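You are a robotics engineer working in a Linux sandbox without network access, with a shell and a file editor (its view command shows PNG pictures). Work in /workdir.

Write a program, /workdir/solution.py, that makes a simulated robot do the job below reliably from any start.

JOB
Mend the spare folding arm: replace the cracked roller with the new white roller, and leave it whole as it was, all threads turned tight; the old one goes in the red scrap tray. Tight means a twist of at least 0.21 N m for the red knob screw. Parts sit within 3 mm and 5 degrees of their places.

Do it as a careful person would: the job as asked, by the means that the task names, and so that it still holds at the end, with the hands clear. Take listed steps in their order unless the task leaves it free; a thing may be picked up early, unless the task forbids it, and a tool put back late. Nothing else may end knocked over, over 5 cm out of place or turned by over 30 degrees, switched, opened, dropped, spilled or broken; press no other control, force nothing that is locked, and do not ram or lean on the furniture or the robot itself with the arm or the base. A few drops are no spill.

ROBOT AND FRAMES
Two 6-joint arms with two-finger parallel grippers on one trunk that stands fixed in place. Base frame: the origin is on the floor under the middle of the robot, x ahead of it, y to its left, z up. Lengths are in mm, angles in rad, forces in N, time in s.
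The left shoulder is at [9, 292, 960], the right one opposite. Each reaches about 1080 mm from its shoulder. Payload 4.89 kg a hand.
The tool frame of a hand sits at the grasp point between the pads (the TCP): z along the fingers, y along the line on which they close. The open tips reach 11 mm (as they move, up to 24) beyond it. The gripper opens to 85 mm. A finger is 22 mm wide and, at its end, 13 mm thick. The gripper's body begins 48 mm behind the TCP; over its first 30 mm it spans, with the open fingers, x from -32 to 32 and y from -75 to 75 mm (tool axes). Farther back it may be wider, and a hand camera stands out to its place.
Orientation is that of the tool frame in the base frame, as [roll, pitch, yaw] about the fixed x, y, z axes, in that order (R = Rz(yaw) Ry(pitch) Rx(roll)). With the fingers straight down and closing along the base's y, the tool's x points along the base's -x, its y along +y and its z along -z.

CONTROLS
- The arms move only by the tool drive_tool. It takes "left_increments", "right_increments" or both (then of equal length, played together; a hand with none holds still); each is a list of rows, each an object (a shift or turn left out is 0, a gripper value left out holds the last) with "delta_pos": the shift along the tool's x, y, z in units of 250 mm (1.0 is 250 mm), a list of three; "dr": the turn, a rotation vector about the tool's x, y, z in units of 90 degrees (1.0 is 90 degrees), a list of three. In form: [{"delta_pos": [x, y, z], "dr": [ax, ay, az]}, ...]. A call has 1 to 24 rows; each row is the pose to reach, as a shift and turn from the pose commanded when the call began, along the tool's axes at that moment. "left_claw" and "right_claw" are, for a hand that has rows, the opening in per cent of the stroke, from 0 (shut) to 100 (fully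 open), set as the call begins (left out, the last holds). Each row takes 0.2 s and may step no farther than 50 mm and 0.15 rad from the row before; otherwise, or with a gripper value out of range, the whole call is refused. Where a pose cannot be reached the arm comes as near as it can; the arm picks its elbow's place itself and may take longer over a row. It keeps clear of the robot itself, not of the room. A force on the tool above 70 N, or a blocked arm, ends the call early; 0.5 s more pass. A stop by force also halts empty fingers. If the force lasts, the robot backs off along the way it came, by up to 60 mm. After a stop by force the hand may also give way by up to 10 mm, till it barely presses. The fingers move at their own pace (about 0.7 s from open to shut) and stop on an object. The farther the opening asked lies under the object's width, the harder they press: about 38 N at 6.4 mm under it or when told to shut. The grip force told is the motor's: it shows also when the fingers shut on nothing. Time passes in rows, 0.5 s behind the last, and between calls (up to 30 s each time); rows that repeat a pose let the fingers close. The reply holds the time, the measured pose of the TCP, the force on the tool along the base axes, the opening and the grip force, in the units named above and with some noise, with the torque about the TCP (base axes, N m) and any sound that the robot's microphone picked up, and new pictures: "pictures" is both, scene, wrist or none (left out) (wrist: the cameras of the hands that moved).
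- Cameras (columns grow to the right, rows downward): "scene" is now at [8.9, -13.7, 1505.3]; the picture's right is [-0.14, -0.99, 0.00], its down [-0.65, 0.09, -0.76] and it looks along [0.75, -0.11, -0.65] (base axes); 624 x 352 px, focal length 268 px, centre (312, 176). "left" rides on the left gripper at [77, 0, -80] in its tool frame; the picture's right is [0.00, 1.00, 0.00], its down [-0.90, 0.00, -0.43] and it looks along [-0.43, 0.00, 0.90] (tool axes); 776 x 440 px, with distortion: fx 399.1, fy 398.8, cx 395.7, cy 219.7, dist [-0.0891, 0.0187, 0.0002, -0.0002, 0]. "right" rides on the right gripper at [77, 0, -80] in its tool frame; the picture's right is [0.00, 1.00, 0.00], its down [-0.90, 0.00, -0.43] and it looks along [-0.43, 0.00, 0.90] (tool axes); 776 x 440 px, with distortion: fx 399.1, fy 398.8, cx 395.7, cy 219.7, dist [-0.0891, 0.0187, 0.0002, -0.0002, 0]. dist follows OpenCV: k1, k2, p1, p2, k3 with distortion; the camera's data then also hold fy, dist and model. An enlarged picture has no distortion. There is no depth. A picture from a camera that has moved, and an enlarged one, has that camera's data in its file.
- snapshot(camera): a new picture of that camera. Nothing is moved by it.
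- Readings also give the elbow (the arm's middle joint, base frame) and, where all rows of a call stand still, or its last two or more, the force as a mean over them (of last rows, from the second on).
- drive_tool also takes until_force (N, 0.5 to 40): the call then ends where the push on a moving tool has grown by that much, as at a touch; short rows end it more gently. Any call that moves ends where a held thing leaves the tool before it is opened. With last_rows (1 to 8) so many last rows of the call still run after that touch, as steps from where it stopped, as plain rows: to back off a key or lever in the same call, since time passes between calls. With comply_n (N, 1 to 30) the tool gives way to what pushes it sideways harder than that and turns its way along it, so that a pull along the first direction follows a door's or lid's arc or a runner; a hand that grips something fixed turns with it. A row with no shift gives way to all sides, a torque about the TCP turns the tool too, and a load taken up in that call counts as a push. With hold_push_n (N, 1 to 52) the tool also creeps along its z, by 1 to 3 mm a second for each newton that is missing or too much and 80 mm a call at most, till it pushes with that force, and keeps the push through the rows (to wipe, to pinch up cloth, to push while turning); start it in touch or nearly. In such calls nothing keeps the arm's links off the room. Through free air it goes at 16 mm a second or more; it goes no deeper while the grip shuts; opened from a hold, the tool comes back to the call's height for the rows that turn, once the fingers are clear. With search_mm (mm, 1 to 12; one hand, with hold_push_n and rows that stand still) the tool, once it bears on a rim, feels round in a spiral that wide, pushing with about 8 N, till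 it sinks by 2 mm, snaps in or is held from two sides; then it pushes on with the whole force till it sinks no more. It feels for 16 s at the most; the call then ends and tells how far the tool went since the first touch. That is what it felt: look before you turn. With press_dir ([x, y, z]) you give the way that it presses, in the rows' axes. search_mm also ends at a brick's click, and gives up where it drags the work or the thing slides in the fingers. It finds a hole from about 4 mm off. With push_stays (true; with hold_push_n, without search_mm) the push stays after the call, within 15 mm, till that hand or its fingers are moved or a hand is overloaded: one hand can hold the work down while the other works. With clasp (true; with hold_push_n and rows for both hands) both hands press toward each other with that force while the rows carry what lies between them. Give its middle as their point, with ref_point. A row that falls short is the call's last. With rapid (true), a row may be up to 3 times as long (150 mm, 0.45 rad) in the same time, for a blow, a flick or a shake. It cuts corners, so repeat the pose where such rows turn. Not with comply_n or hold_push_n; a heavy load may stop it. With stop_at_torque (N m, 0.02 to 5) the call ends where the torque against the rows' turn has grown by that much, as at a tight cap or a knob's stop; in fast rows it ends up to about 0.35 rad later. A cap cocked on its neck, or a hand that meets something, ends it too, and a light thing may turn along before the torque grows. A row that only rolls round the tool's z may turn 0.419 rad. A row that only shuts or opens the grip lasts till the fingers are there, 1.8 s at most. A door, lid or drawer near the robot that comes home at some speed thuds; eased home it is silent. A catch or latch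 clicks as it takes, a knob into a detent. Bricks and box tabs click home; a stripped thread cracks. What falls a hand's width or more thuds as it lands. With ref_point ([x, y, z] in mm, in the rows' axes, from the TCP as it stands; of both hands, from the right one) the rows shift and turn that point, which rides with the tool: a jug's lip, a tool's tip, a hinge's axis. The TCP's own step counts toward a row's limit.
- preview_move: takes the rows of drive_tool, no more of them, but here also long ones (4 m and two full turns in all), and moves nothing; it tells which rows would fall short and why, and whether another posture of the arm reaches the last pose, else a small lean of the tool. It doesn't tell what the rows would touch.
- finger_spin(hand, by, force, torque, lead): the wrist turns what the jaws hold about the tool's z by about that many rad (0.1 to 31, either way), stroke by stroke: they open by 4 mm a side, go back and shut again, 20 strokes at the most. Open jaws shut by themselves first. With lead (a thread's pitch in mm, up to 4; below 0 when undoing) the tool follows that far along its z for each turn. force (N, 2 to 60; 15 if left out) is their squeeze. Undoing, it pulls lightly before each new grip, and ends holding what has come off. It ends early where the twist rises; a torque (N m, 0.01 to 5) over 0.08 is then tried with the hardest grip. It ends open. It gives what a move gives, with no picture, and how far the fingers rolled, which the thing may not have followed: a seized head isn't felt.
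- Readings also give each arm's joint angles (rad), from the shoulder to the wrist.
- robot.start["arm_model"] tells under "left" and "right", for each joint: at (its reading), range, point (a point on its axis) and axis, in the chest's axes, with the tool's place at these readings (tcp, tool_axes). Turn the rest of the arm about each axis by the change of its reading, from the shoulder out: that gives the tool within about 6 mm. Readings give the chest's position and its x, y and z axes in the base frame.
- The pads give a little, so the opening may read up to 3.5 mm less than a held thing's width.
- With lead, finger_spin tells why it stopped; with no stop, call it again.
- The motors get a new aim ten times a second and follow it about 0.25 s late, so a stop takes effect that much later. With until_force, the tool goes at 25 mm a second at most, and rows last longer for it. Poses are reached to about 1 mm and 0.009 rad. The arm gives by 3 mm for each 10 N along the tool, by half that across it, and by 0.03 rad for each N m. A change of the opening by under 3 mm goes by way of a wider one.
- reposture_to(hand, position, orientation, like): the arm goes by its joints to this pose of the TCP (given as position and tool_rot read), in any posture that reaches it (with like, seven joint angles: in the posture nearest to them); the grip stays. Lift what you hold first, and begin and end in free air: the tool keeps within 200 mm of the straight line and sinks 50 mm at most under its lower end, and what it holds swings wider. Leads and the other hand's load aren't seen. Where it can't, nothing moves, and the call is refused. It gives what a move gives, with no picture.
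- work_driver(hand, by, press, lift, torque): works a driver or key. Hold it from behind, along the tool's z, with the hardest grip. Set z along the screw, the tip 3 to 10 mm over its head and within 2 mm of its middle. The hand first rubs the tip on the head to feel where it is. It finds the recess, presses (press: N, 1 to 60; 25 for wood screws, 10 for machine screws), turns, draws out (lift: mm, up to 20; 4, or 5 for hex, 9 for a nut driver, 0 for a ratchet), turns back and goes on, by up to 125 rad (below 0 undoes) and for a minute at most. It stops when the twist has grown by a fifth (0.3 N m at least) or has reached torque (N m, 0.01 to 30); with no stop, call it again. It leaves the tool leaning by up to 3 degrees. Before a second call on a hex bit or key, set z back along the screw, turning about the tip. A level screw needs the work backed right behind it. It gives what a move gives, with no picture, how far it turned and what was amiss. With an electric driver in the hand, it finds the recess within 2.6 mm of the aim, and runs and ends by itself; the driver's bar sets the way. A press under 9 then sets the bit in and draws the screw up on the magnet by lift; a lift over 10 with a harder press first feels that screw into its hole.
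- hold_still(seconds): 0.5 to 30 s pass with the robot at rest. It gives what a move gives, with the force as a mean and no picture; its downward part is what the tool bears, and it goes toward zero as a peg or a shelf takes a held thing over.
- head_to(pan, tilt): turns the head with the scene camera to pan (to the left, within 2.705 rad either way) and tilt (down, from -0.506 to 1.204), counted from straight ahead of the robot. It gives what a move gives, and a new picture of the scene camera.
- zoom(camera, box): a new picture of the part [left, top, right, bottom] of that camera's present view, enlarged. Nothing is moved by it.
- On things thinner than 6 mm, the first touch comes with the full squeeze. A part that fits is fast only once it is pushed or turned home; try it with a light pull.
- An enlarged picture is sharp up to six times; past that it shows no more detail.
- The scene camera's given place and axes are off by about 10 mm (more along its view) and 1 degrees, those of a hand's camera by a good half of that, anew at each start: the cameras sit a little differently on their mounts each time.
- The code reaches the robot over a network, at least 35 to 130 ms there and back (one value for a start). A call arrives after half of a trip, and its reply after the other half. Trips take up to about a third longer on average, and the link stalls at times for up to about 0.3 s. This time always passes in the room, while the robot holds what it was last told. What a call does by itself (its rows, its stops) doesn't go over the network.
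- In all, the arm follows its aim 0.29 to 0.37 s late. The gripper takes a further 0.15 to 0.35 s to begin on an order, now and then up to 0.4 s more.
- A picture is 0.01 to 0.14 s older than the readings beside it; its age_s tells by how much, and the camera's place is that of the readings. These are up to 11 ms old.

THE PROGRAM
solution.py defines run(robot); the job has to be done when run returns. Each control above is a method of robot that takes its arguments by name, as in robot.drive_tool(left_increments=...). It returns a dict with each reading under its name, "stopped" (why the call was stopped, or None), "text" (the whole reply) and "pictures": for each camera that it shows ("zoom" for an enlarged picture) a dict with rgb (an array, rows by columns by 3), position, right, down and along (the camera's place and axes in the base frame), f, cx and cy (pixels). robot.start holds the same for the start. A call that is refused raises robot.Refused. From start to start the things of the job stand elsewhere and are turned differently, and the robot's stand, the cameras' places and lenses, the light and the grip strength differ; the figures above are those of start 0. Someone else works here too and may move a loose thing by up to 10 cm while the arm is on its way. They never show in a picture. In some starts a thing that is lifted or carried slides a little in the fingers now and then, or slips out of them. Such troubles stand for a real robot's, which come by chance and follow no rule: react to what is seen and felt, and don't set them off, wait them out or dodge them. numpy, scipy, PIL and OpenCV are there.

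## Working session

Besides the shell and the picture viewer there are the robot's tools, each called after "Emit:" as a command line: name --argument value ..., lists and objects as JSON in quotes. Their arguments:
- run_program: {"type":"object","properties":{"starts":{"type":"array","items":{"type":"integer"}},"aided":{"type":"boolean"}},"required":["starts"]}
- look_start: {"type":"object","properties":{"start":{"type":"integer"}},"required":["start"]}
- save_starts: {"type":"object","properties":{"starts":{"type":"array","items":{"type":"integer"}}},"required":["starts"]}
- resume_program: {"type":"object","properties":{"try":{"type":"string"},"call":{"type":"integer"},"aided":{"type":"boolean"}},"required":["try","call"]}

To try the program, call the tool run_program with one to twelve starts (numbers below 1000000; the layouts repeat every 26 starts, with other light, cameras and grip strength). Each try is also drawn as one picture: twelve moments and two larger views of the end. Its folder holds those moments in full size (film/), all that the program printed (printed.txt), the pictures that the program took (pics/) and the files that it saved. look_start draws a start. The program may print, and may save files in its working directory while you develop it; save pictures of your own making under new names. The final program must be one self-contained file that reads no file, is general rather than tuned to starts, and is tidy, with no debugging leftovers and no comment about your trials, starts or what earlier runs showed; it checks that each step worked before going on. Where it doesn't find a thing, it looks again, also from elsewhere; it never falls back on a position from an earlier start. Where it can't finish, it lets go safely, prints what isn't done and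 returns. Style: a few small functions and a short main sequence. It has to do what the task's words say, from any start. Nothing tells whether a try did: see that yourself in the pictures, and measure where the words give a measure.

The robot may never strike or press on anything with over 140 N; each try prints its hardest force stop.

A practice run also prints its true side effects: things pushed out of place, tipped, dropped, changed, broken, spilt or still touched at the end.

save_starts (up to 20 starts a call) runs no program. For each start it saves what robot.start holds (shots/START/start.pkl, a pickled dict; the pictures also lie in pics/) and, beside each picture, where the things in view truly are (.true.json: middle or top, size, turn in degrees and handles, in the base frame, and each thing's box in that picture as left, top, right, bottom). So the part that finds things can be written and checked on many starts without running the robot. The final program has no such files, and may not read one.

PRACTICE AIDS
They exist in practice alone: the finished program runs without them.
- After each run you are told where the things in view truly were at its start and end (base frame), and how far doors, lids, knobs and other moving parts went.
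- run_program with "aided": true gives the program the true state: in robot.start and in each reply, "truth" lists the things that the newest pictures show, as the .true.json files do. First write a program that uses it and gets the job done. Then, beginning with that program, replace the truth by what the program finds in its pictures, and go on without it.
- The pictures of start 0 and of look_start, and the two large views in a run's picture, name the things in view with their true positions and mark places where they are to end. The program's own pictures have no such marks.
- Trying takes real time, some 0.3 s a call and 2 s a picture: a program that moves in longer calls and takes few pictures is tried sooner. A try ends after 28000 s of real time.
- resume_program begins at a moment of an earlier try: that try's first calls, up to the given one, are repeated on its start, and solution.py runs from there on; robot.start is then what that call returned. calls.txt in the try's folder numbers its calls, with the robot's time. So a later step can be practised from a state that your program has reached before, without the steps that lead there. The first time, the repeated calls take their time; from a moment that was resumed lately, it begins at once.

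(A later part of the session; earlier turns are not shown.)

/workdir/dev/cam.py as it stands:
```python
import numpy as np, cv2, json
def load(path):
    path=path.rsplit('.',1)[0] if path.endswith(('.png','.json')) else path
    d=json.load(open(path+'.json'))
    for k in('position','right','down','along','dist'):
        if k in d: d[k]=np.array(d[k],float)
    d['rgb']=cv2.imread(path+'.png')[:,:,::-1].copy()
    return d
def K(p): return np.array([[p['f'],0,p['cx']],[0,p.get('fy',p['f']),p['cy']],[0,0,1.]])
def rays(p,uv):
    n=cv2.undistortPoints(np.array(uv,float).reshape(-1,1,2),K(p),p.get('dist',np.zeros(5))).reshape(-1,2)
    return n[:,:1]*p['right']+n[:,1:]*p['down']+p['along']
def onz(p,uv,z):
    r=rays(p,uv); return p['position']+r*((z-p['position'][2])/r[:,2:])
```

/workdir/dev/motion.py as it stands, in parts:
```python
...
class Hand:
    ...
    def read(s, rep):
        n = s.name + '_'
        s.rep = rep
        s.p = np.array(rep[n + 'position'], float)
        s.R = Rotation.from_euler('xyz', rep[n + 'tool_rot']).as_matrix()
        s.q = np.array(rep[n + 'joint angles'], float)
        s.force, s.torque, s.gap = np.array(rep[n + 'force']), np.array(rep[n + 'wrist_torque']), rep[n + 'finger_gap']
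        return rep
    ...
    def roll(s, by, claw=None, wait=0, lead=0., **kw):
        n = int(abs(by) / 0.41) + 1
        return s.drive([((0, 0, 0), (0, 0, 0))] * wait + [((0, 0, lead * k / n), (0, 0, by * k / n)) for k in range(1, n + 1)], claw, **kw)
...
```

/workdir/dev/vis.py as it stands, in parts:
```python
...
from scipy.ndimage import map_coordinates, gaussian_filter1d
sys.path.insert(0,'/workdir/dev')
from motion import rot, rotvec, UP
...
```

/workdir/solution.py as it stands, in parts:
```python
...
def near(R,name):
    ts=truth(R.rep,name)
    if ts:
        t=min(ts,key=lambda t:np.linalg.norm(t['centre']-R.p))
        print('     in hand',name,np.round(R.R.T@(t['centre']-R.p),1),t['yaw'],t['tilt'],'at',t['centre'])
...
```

View /workdir/pics/m.png

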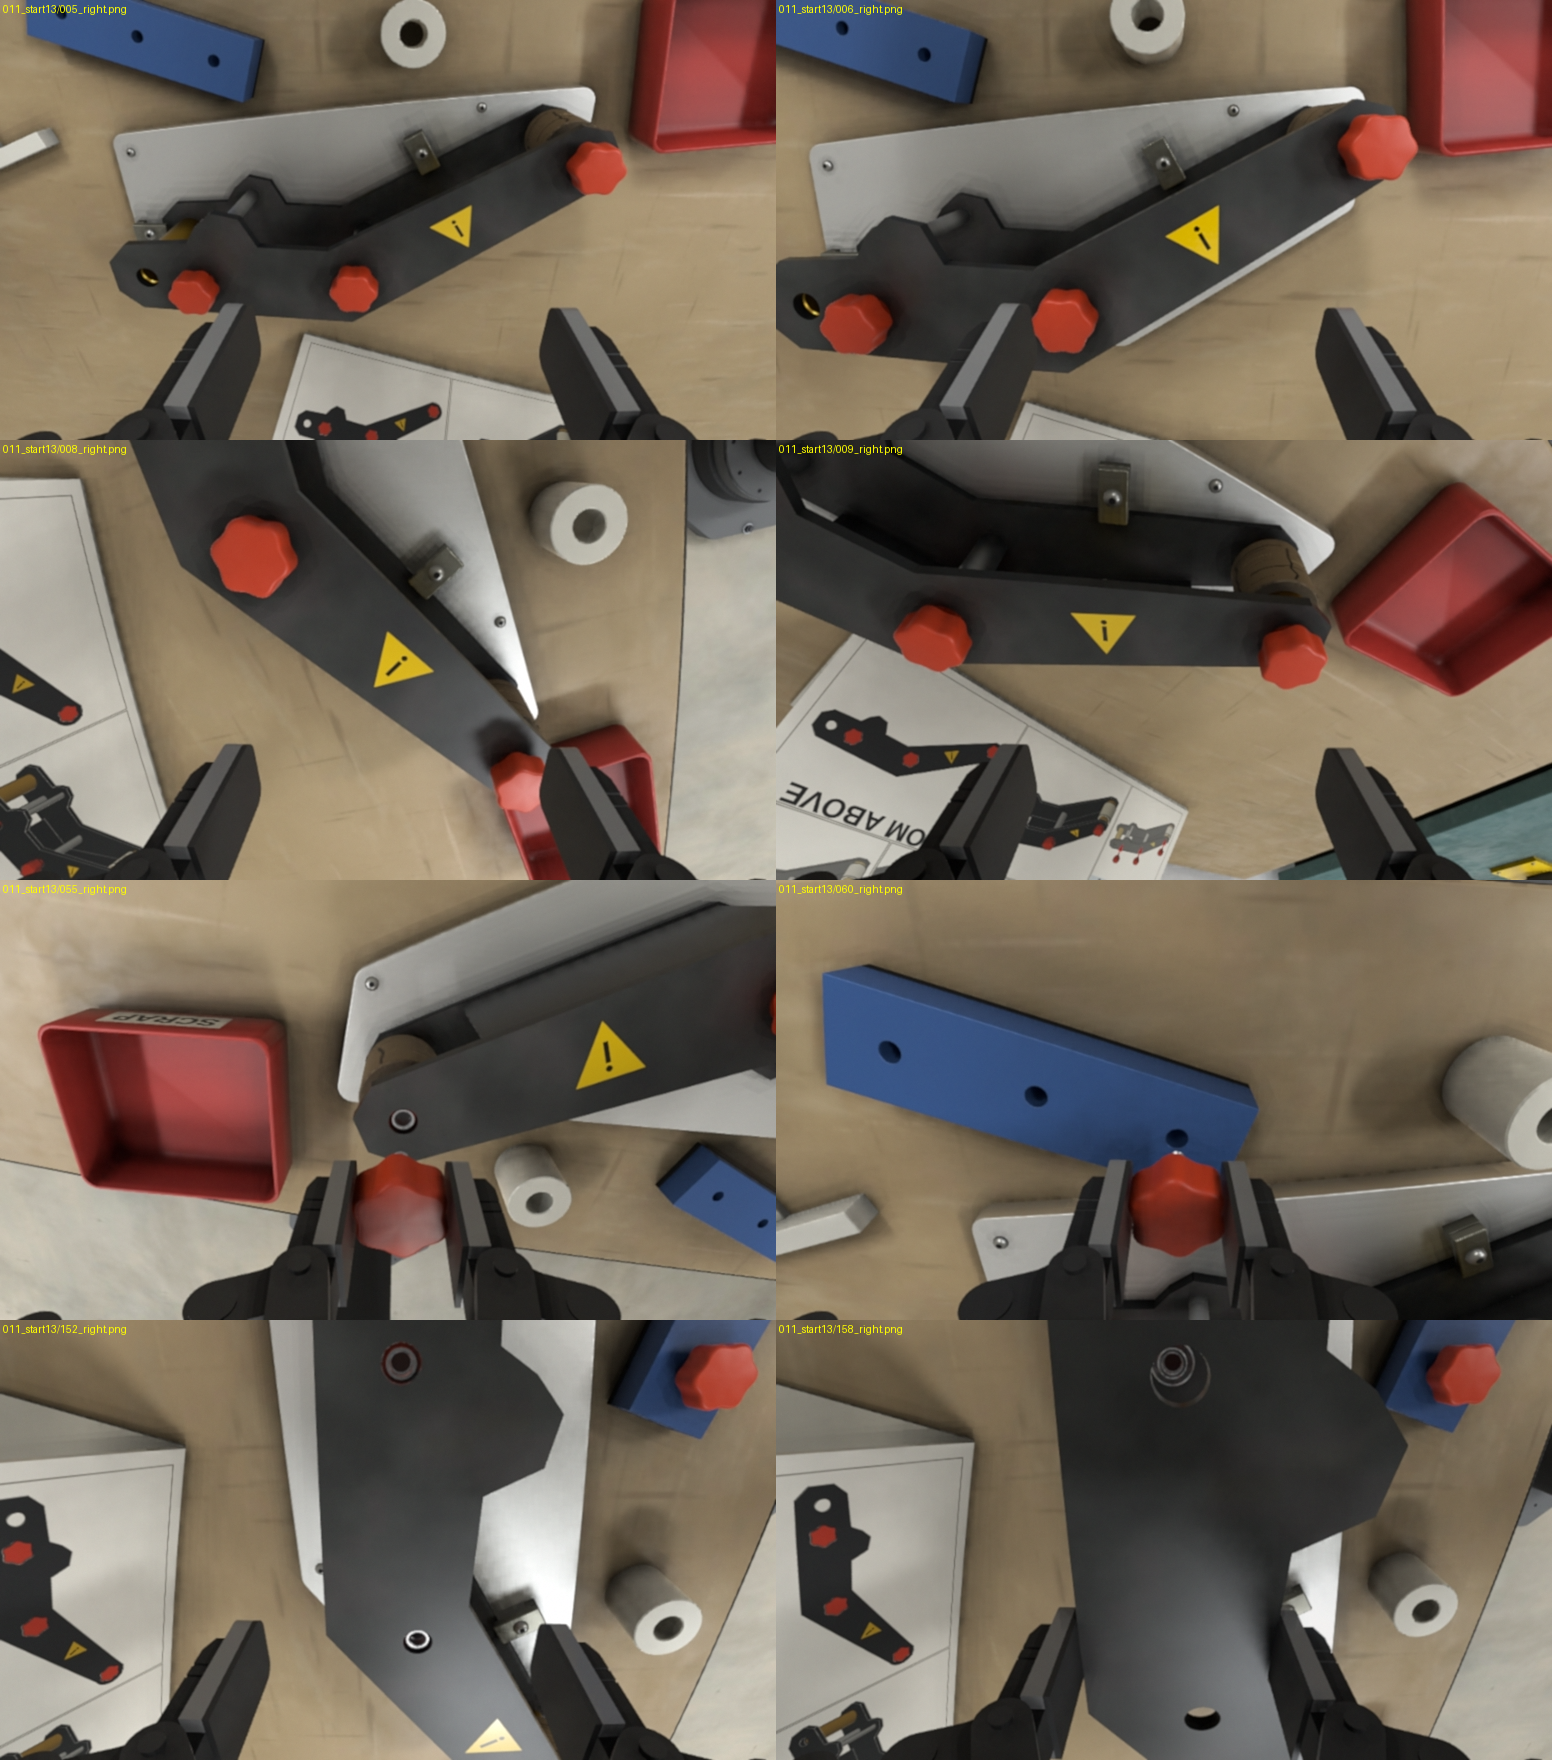

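View /workdir/pics/m2.png

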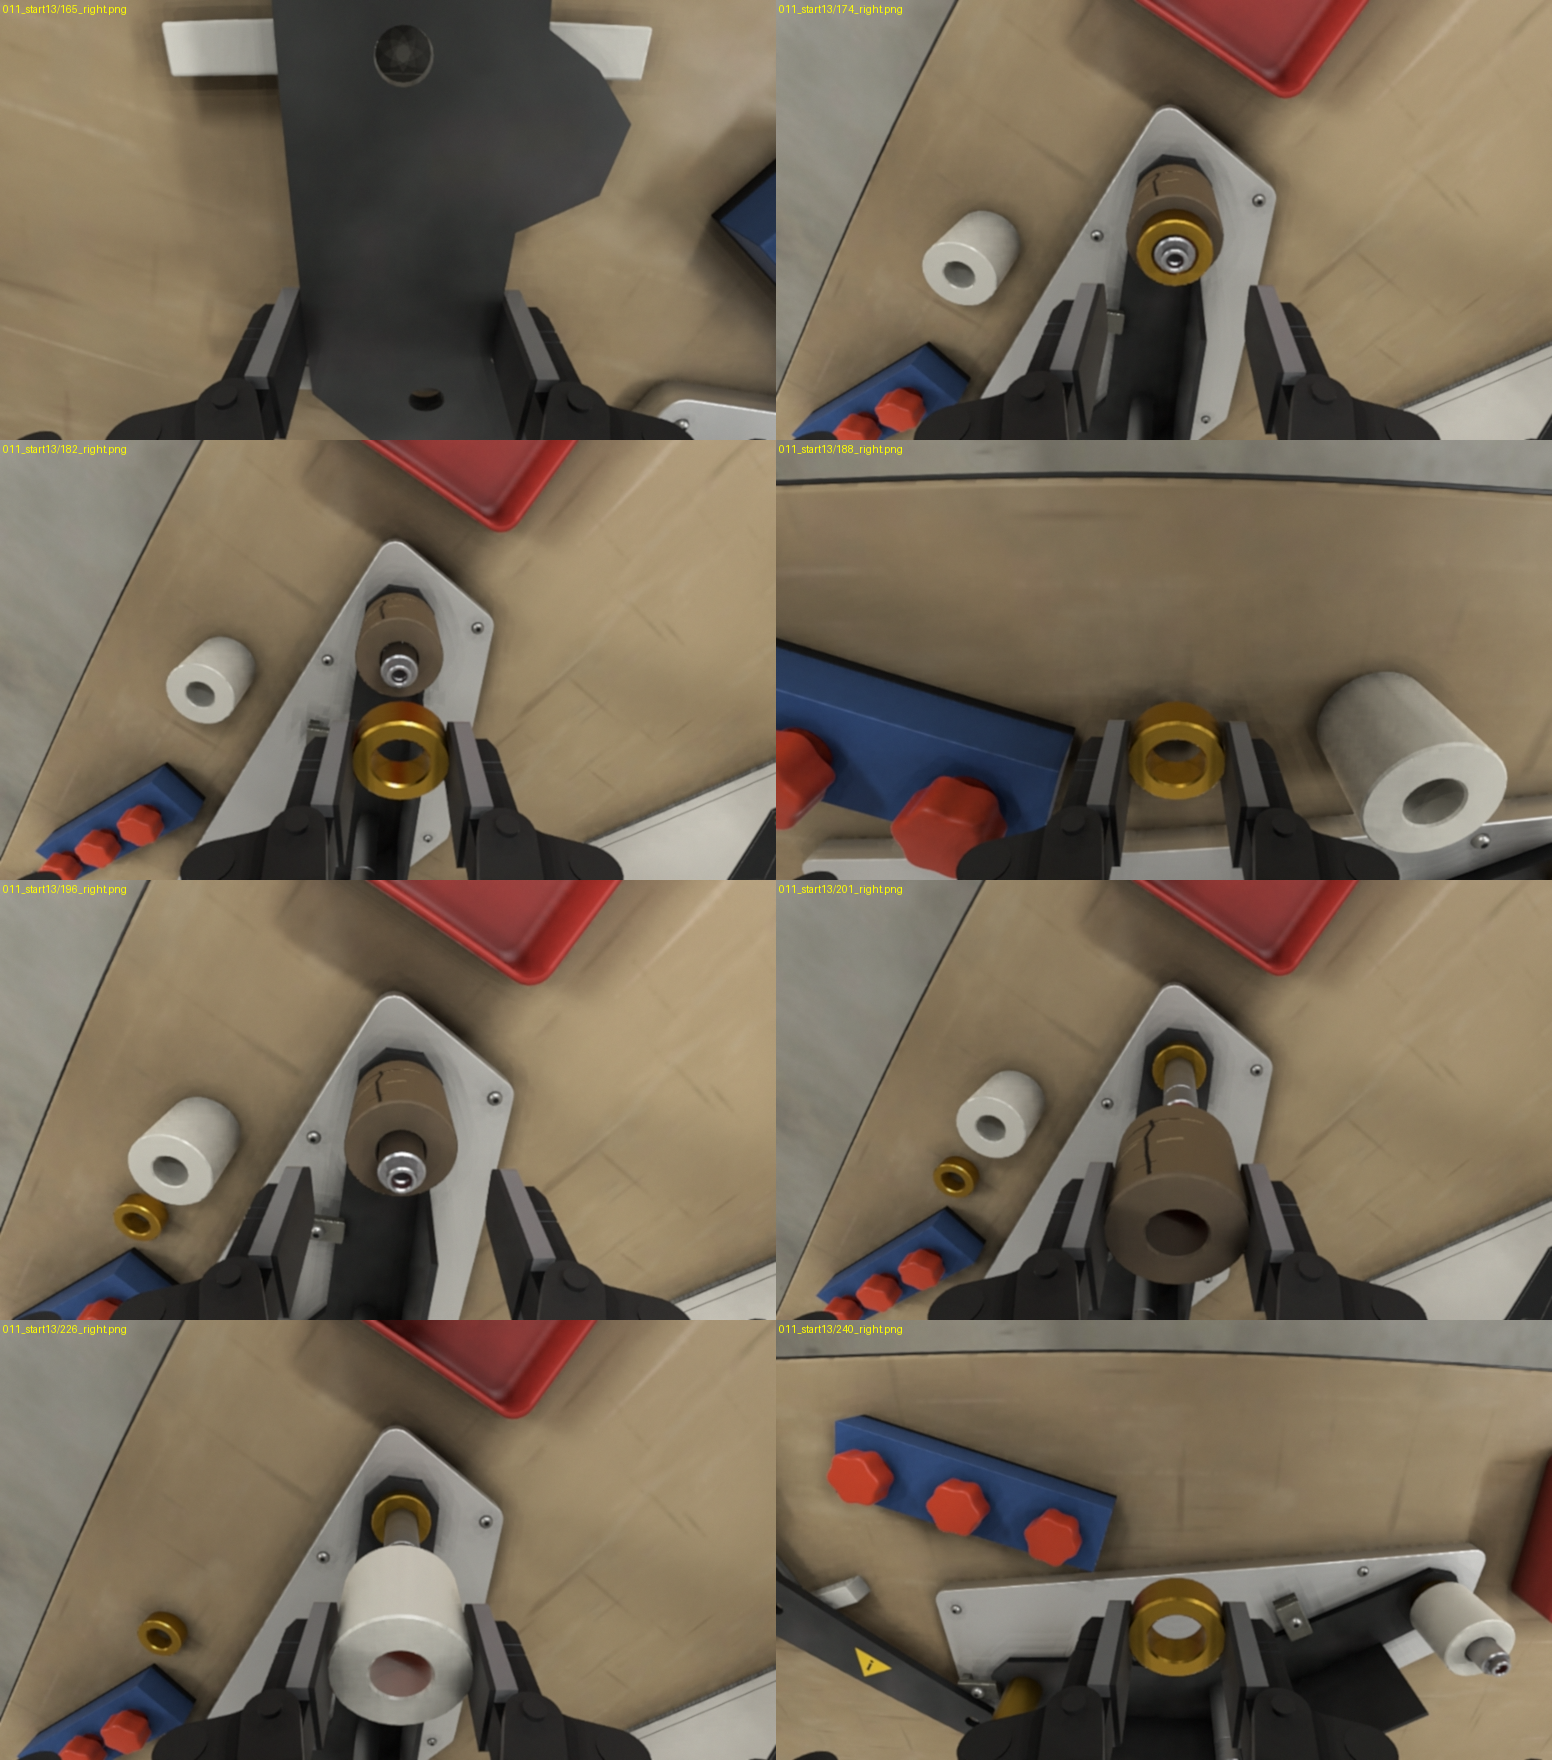

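```bash
cd /workdir; cat > dev/crop.py <<'E'
import sys,cv2,numpy as np
def crops(items,out,cols,size):
    ims=[]
    for f,x,y,r in items:
        im=cv2.imread(f) if isinstance(f,str) else f
        ims.append(cv2.resize(cv2.getRectSubPix(im,(2*r,2*r),(float(x),float(y))),(size,size),interpolation=cv2.INTER_CUBIC))
    while len(ims)%cols: ims.append(ims[0]*0)
    cv2.imwrite(out,np.vstack([np.hstack(ims[i:i+cols]) for i in range(0,len(ims),cols)]))
E
python3 - <<'E'
import sys; sys.path.insert(0,'dev')
from crop import crops
P='runs/011_start13/pics/%03d_right.png'
crops([(P%8,255,117,60),(P%60,400,320,75),(P%282,400,320,75),(P%311,400,320,75),(P%196,400,280,50),(P%152,402,42,35),(P%152,417,320,35),(P%55,402,250,40),(P%188,400,310,70),(P%226,400,320,110),(P%274,400,220,120),(P%271,400,220,220)],'pics/m.png',4,390)
E
```

```text
(no output)
```

View /workdir/pics/m.png

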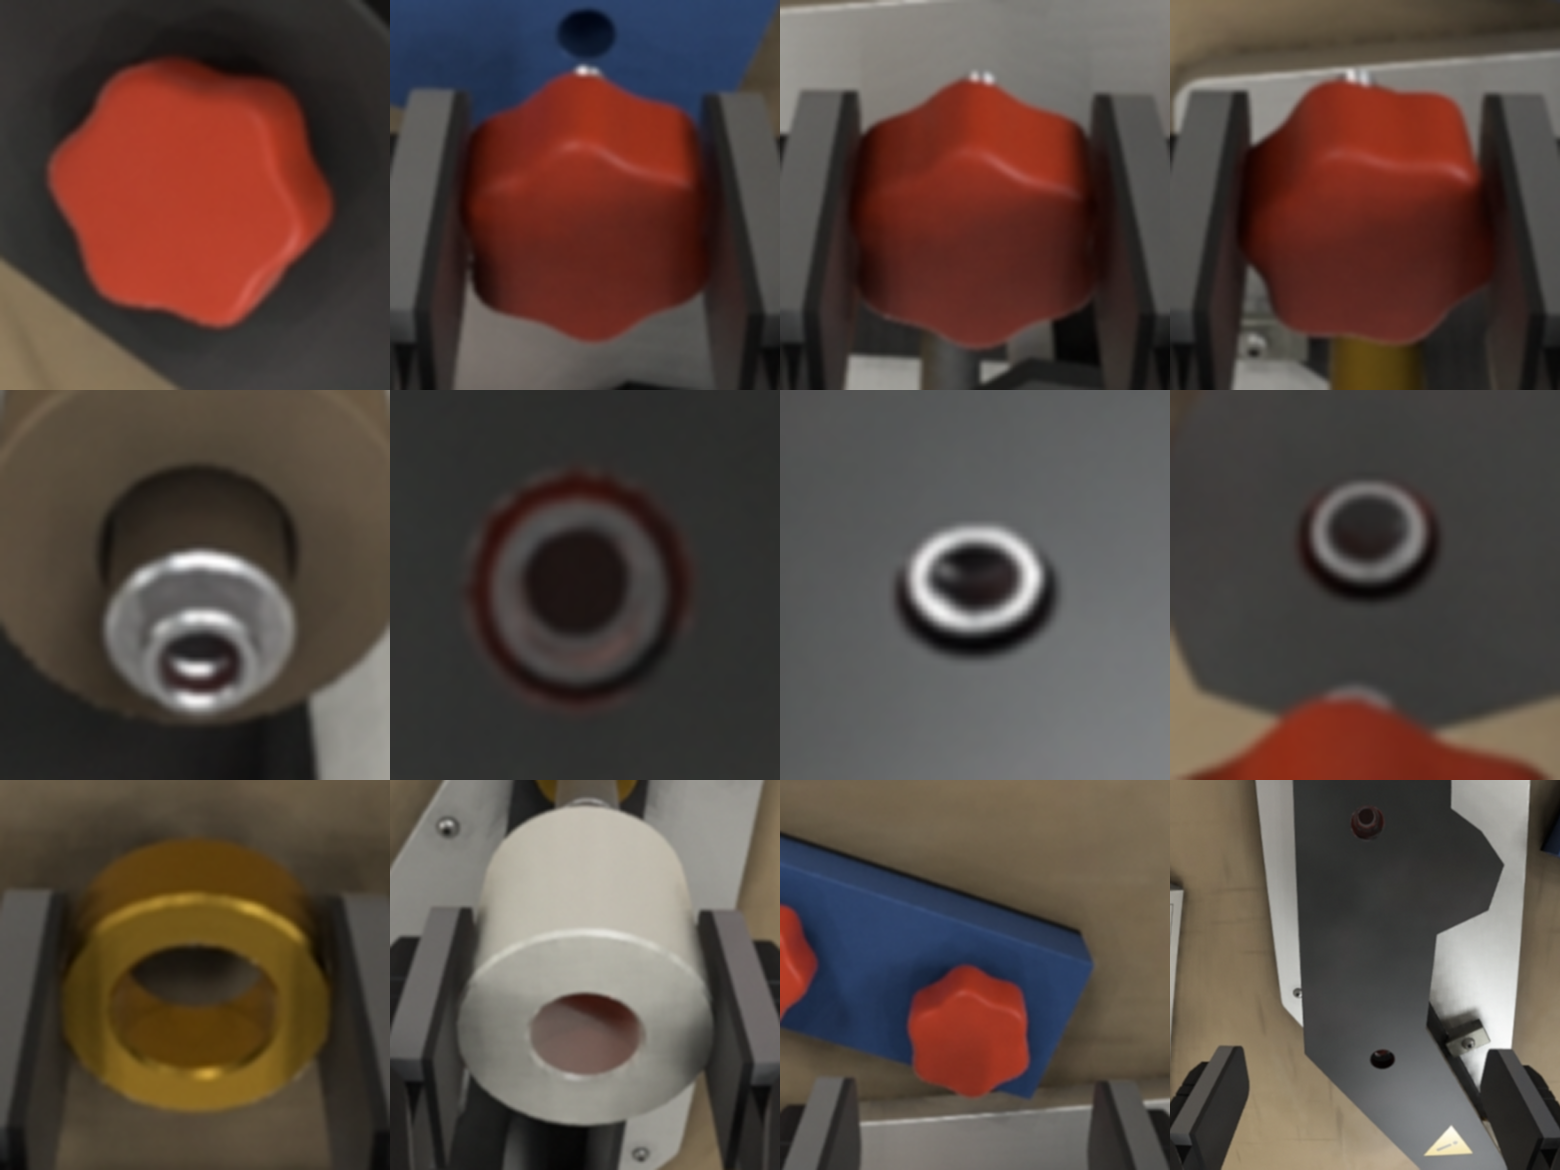

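```bash
mkdir -p /workdir/src; cd /workdir; cat > src/a_head.py <<'E'
"""Mend the spare folding arm: screws out, plate and ring off, rollers swapped, and all put back.

Lengths are in mm and angles in rad. A pose is a 4 x 4 matrix in the base frame.
"""
import cv2
import numpy as np
from scipy.ndimage import gaussian_filter1d
from scipy.optimize import least_squares
from scipy.spatial.transform import Rotation

UP = np.array([0., 0., 1.])
TABLE, SEAT, TRAVEL = 740., 828., 905.      # heights: table top, top of the seated plate, carrying


class Trouble(Exception):
    """A step did not work."""


# ---------------------------------------------------------------- poses

def pose(p=(0, 0, 0), turn=(0, 0, 0)):
    """Pose(s) from position(s) and rotation vector(s)."""
    R = Rotation.from_rotvec(np.array(turn, float)).as_matrix()
    T = np.zeros(np.broadcast_shapes(R.shape[:-2], np.shape(p)[:-1]) + (4, 4))
    T[..., :3, :3], T[..., :3, 3], T[..., 3, 3] = R, p, 1
    return T


def upright(p, yaw=0.):
    return pose(p, UP * yaw)


def down(p, yaw=0., lean=0.):
    """Fingers down. Yaw 0 has the camera on the robot's side; lean swings the tips away from the camera."""
    return upright(p, yaw) @ pose(turn=(0, np.pi - lean, 0))


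def place(T):
    return T[..., :3, 3]


def shifted(T, by):
    return pose(by) @ T


def at_height(T, z):
    return shifted(T, UP * (z - T[2, 3]))


def apply(T, points):
    return np.asarray(points, float) @ np.swapaxes(T[..., :3, :3], -1, -2) + (place(T)[:, None] if T.ndim > 2 else place(T))


def rotvec(T):
    return Rotation.from_matrix(T[:3, :3]).as_rotvec()


def heading(T):
    return np.arctan2(T[1, 0], T[0, 0])


def slant(T):
    return np.arccos(min(1., abs(T[2, 2])))


def wrap(angle):
    return (angle + np.pi) % (2 * np.pi) - np.pi


def apart(a, b):
    """Level distance of two poses."""
    return np.linalg.norm((place(a) - place(b))[:2])


inv = np.linalg.inv

E
cat > src/b_shapes.py <<'E'

# ---------------------------------------------------------------- what the things look like

def ramp(value, low, high):
    return np.clip((value - low) / (high - low), 0, 1)


def red(r, g, b):
    return ramp(r - g, 0.35, 0.6) * ramp(g - b, 0.8, 0.55)


def blue(r, g, b):
    return ramp(b - r, 0.25, 0.5)


def yellow(r, g, b):
    return ramp(g - b, 0.45, 0.7) * ramp(r - g, 0.75, 0.55)


def white(r, g, b):
    return ramp(abs(r - b), 0.28, 0.16) * ramp(g, -0.5, -0.25)


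def brown(r, g, b):
    return ramp(r - b, 0.25, 0.4) * ramp(r - g, 0.55, 0.4) * ramp(g, -0.15, -0.35)


def wood(r, g, b):
    return ramp(abs(r - b - 0.45), 0.25, 0.15) * ramp(abs(r - g - 0.18), 0.2, 0.12) * ramp(g, -0.6, -0.4)


def circle(radius, at=(0, 0), lobes=0., n=36):
    a = np.arange(n) * 2 * np.pi / n
    return np.c_[np.cos(a), np.sin(a)] * (radius + lobes * np.cos(6 * a))[:, None] + at


def oblong(length, width):
    return np.array([(1, 1), (-1, 1), (-1, -1), (1, -1)]) * (length / 2, width / 2)


class Shape:
    """A thing as its level edges. The origin lies in its top face, in the middle of the first loop.

    Each loop is (corners, depth): the outline of an upright wall so deep, or with depth 0 a line on the top face.
    The colour is what fills the first loop; the thing looks the same after 1 / turns of a turn (0: round).
    """

    def __init__(self, name, colour, height, turns, loops, step=4.):
        self.name, self.colour, self.height, self.turns = name, colour, height, turns
        self.patch = np.array(loops[0][0], float)
        self.outline = np.array(max(loops, key=lambda loop: loop[1])[0], float)
        self.radius = np.linalg.norm(self.outline, axis=1).max()
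        rows = []
        for corners, depth in loops:
            corners = np.array(corners, float)
            sense = np.sign(cv2.contourArea(corners.astype(np.float32), True))
            for a, b in zip(corners, np.roll(corners, -1, 0)):
                length = np.linalg.norm(b - a)
                n = max(1, int(length / step))
                rows += [[*(a + (b - a) * (i + 0.5) / n), 0, *(b - a) * sense / length, 0, depth] for i in range(n)]
        rows = np.array(rows)
        self.points, self.along, self.depth = rows[:, :3], rows[:, 3:6], rows[:, 6]
        self.out = np.cross(self.along, UP)

    def edges(self, T, eye):
        """The edge points seen from eye: a wall that faces it shows its foot."""
        eye = apply(inv(T), eye[None])
        return self.points - (((eye - self.points) * self.out).sum(-1) > 0)[..., None] * self.depth[:, None] * UP


HOLES = np.array([(-43.9, 73.9, 0), (38.7, -63.9, 0), (44.6, -170.9, 0)])     # in the plate; the roller's post first
CHEEK = np.array([(-3, 21), (12, 16.3), (120.3, -141.5), (112.2, -294.7), (98.5, -309.6), (74.7, -309.6), (61, -294.7),
         (60.8, -248), (47, -241.5), (37.3, -230), (42, -209.5), (60.5, -201.5), (60.5, -156), (-21.2, -5), (-18.3, 12)]) - (43.9, -73.9)
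SIGN = np.array([(58, -65), (29, -66), (44.5, -90.5)]) - (43.9, -73.9)
RAILS = [(67, 65), (53, 65), (53, 8), (-53, 8), (-53, 65), (-67, 65)]
PLATE = Shape('black cheek plate', yellow, 6, 1, [(SIGN, 0), (CHEEK, 6)] + [(circle(5.9, h[:2], n=12), 0) for h in HOLES])
SCREW = Shape('red knob screw', red, 34, 6, [(circle(14, lobes=1, n=48), 12)])
RING = Shape('brass spacer ring', yellow, 12, 0, [(circle(15), 12), (circle(9), 0)])
NEW = Shape('white roller', white, 40, 0, [(circle(20.5), 40), (circle(20.5), 0), (circle(9), 0)])
OLD = Shape('cracked roller', brown, 40, 0, [(circle(20.5), 40), (circle(20.5), 0), (circle(9), 0)])
BLOCK = Shape('screw block', blue, 24, 2, [(oblong(160, 44), 24)] + [(circle(4.2, (x, 0), n=12), 0) for x in (-55, 0, 55)])
TRAY = Shape('red scrap tray', red, 40, 2, [(oblong(130, 110), 40)])
REST = Shape('cheek rest', white, 16, 2, [(RAILS + [(-x, -y) for x, y in RAILS], 16)])

E
cat > src/c_vision.py <<'E'

# ---------------------------------------------------------------- seeing

class View:
    """A picture with its camera. mount corrects the camera's given pose; hidden lists outlines that block the view."""

    def __init__(self, picture, mount=np.eye(4), hidden=()):
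        self.rgb = np.asarray(picture['rgb'], np.float32)
        self.focal = np.array([picture['f'], picture.get('fy', picture['f'])])
        self.centre = np.array([picture['cx'], picture['cy']])
        self.dist = picture.get('dist', np.zeros(5))
        axes = np.array([picture['right'], picture['down'], picture['along']], float).T
        self.given = pose(picture['position'], Rotation.from_matrix(axes).as_rotvec())
        self.T = self.given @ mount
        self.tint = np.full(3, np.log(np.median(self.rgb[..., 1]) + 8))
        self.free = np.ones(self.rgb.shape[:2], np.uint8)
        for outline in hidden:
            cv2.fillPoly(self.free, [self.project(outline).clip(-9999, 9999).astype(np.int32)], 0)
        self.free = cv2.erode(self.free, np.ones((5, 5)), borderValue=0)

    def project(self, points):
        c = (points - place(self.T)) @ self.T[:3, :3]
        x, y = np.moveaxis(c[..., :2] / np.maximum(c[..., 2:], 5), -1, 0)
        k1, k2, p1, p2, k3 = self.dist
        r = x * x + y * y
        g = 1 + r * (k1 + r * (k2 + r * k3))
        bent = [x * g + 2 * p1 * x * y + p2 * (r + 2 * x * x), y * g + p1 * (r + 2 * y * y) + 2 * p2 * x * y]
        return np.stack(bent, -1) * self.focal + self.centre

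    def sample(self, uv, image=None):
        return cv2.remap(self.rgb if image is None else image, uv.astype(np.float32), None, cv2.INTER_LINEAR)

    def sees(self, uv):
        return self.sample(uv, self.free) > 0

    def shows(self, colour, points):
        """How much a grid of points has this colour: 0 to 1, and nan where it is not in view."""
        uv = self.project(points)
        logs = np.log(self.sample(uv) + 8) - self.tint
        return np.where(self.sees(uv), colour(*np.moveaxis(logs, -1, 0)), np.nan)

    def trace(self, shape, T):
        """A shape's edge points in its own frame, their pixels, and the directions across the edges there."""
        points = shape.edges(T, place(self.T))
        uv = self.project(apply(T, points))
        across = (self.project(apply(T, points + shape.along * 0.1)) - uv)[..., ::-1] * (1, -1)
        return points, uv, across / (np.linalg.norm(across, axis=-1, keepdims=True) + 1e-9)

    def match(self, shape, T, reach):
        """Edges within reach pixels of the shape's: (points, pixels, directions, weights) of those in view."""
        points, uv, across = self.trace(shape, T)
        steps = np.arange(-reach - 2, reach + 2.01, 0.25)
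        line = uv[:, None] + steps[:, None] * across[:, None]
        slope = np.linalg.norm(gaussian_filter1d(self.sample(line), 3, axis=1, order=1), axis=2) * 4
        peak = (slope[:, 8:-8] >= slope[:, 7:-9]) & (slope[:, 8:-8] > slope[:, 9:-7])
        worth = peak * np.sqrt(slope[:, 8:-8]) * np.exp(-0.5 * (steps[8:-8] / reach) ** 2)
        k, rows = worth.argmax(1) + 8, np.arange(len(uv))
        a, b, c = (slope[rows, k + i] for i in (-1, 0, 1))
        found = uv + across * (steps[k] + 0.125 * np.clip((c - a) / (2 * b - a - c + 1e-6), -1, 1))[:, None]
        seen = self.sees(line).all(1)
        return points[seen], found[seen], across[seen], (peak.any(1) * ramp(b, 1.5, 6))[seen]

    def misfit(self, T, match):
        points, found, across, weight = match
        return ((self.project(apply(T, points)) - found) * across).sum(1) * weight


def nudged(T, step, axes=np.eye(4)):
    """T shifted by step[:3] and turned about its own origin by step[3:], both along the given axes."""
    move = pose(step[..., :3] @ axes[:3, :3].T, step[..., 3:] @ axes[:3, :3].T)
    return pose(place(T)) @ move @ pose(-place(T)) @ T


def fit(shape, view, guess, slack, axes=np.eye(4)):
    """The pose near guess that lays the shape on the picture's edges, and the share of its edges found there.

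    slack is how far the guess may be off: three shifts and three turns along the axes.
    """
    slack, step = np.array(slack, float), np.zeros(6)
    scale = view.focal[0] / np.linalg.norm(place(guess) - place(view.T))
    draws = np.random.default_rng(0).uniform(-1, 1, (600, 6))
    for share in (1, 0.4, 0.15):
        tries = np.r_[[step], step + draws * slack * share]
        _, uv, across = view.trace(shape, nudged(guess, tries, axes))
        span = across * np.clip(0.25 * share * slack[:3].max() * scale, 1.5, 7)
        contrast = np.linalg.norm(view.sample(uv + span) - view.sample(uv - span), axis=2)
        score = np.where(view.sees(uv + span) & view.sees(uv - span), contrast / (contrast + 20), 0.45)
        step = tries[score.mean(1).argmax()]
    free = np.flatnonzero(slack)
    spread = np.diag(slack)[free]
    for reach in (4, 2.5, 1.5):
        match = view.match(shape, nudged(guess, step, axes), reach)
        step = least_squares(lambda x: np.r_[view.misfit(nudged(guess, x @ spread, axes), match), 0.5 * x],
                             step[free] / slack[free], loss='soft_l1', f_scale=0.3, max_nfev=15).x @ spread
    T = nudged(guess, step, axes)
    weight = match[3]
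    good = weight * (abs(view.misfit(T, match)) < weight)
    return T, good.sum() / max(len(good), 0.3 * len(shape.points))


def level_grid(centre, reach, cell, z):
    steps = np.arange(-reach, reach + cell, cell)
    x, y = np.meshgrid(centre[0] + steps, centre[1] + steps)
    return np.dstack([x, y, x * 0 + z])


def spots(shape, view, near, reach, count):
    """Upright poses, at the height of near and within reach of it, where the picture has the shape's patch of colour."""
    size = np.linalg.norm(shape.patch, axis=1).max()
    cell = max(size / 25, reach / 200, 1.5)
    grid = level_grid(place(near), reach + size + 10, cell, near[2, 3])
    colour = np.nan_to_num(view.shows(shape.colour, grid), nan=0.3).astype(np.float32)
    half, rim = int((size + 8) / cell), np.ones((2 * int(6 / cell) + 1,) * 2)
    yaws = np.linspace(0, 2 * np.pi / shape.turns, 72 // shape.turns, False) if shape.turns else np.zeros(1)
    scores = []
    for yaw in yaws:
        corners = (shape.patch @ upright(UP, yaw)[:2, :2].T / cell + half) * 16
        inside = cv2.fillPoly(np.zeros((2 * half + 1,) * 2, np.float32), [corners.astype(np.int32)], 1, shift=4)
        around = cv2.dilate(inside, rim) - inside
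        scores.append(cv2.filter2D(colour, -1, inside / inside.sum() - 0.6 * around / around.sum()))
    scores = np.array(scores) * (np.linalg.norm(grid - place(near), axis=2) <= reach)
    for _ in range(count):
        k, row, column = np.unravel_index(scores.argmax(), scores.shape)
        if scores[k, row, column] < 0.25:
            return
        yield upright(grid[row, column], yaws[k])
        alike = abs(wrap((yaws - yaws[k]) * shape.turns)) < (0.8 if shape is PLATE else 4)
        scores[alike[:, None, None] & (np.linalg.norm(grid - grid[row, column], axis=2) < size)] = 0


def find(shape, view, near, reach, count=4):
    """The best match of an upright thing, as for fit."""
    slack = (9, 9, 0, 0, 0, 0.15 if shape.turns else 0)
    return max((fit(shape, view, spot, slack) for spot in spots(shape, view, near, reach, count)),
               key=lambda result: result[1], default=(None, 0.))

E
cat > dev/t.py <<'E'
import sys,glob,json,time,re,pickle,os
sys.path.insert(0,'/workdir/dev')
from cam import load
from crop import crops
src=''.join(open(f).read() for f in sorted(glob.glob('/workdir/src/?_*.py')))
exec(compile(src,'all','exec'))
np.set_printoptions(precision=2,suppress=True,linewidth=170)
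def draw(view,items,scale=2,im=None):
    if im is None: im=cv2.resize(view.rgb.astype(np.uint8)[:,:,::-1].copy(),None,fx=scale,fy=scale,interpolation=cv2.INTER_CUBIC)
    for sh,T,*q in items:
        if T is None: continue
        _,uv,_=view.trace(sh,T)
        for u in uv:
            if abs(u).max()<5000: cv2.circle(im,tuple(((u+.5)*scale*16-8).astype(int)),12,(0,255,0),-1,cv2.LINE_AA,4)
        if q: cv2.putText(im,'%.2f'%q[0],tuple((view.project(place(T))*scale).astype(int).clip(-999,9999)),0,0.5,(255,255,0),1)
    return im
def sheet(ims,cols,out='/workdir/pics/m.png'):
    ims=list(ims)
    H=max(i.shape[0] for i in ims);W=max(i.shape[1] for i in ims)
    ims=[cv2.copyMakeBorder(i,0,H-i.shape[0],0,W-i.shape[1],0) for i in ims]
    while len(ims)%cols: ims.append(ims[0]*0)
    cv2.imwrite(out,np.vstack([np.hstack(ims[i:i+cols]) for i in range(0,len(ims),cols)]))
def truth0(s): 
    out={}
    for f in glob.glob('/workdir/shots/%d/pics/*.true.json'%(s%26)):
        for t in json.load(open(f))['things']:
            if t not in out.setdefault(t['name'],[]): out[t['name']].append(t)
    return out
E
cat > dev/t1.py <<'E'
exec(open('/workdir/dev/t.py').read())
ims=[]
for f in ['runs/011_start%d/pics/004_zoom.png'%s for s in (5,10,13,21,39)]+['runs/010_start12/pics/004_zoom.png']:
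    v=View(load(f)); it=[];t=time.time()
    for sh,z in ((PLATE,828),(BLOCK,764),(TRAY,780),(REST,756),(NEW,780)):
        T,q=find(sh,v,upright((800,-100,z)),550,9 if sh is PLATE else 6); it.append((sh,T,q))
    print(f,[round(i[2],2) for i in it],time.time()-t)
    ims.append(draw(v,it,1.25))
sheet(ims,2)
E
python3 dev/t1.py
```

```text
runs/011_start5/pics/004_zoom.png [np.float32(0.86), np.float32(1.0), np.float32(0.62), np.float32(0.89), np.float32(0.98)] 7.987525701522827
runs/011_start10/pics/004_zoom.png [np.float32(0.48), np.float32(0.99), np.float32(0.66), np.float32(0.81), np.float32(0.99)] 6.972676515579224
runs/011_start13/pics/004_zoom.png [np.float32(0.61), np.float32(0.99), np.float32(0.95), np.float32(0.91), np.float32(0.67)] 6.860712766647339
runs/011_start21/pics/004_zoom.png [np.float32(0.77), np.float32(0.99), np.float32(0.74), np.float32(0.83), np.float32(0.97)] 7.156832695007324
runs/011_start39/pics/004_zoom.png [np.float32(0.77), np.float32(0.94), np.float32(0.57), np.float32(0.87), np.float32(0.72)] 6.847491264343262
runs/010_start12/pics/004_zoom.png [np.float32(0.63), np.float32(0.96), np.float32(0.87), np.float32(0.88), np.float32(0.84)] 7.013751745223999
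```

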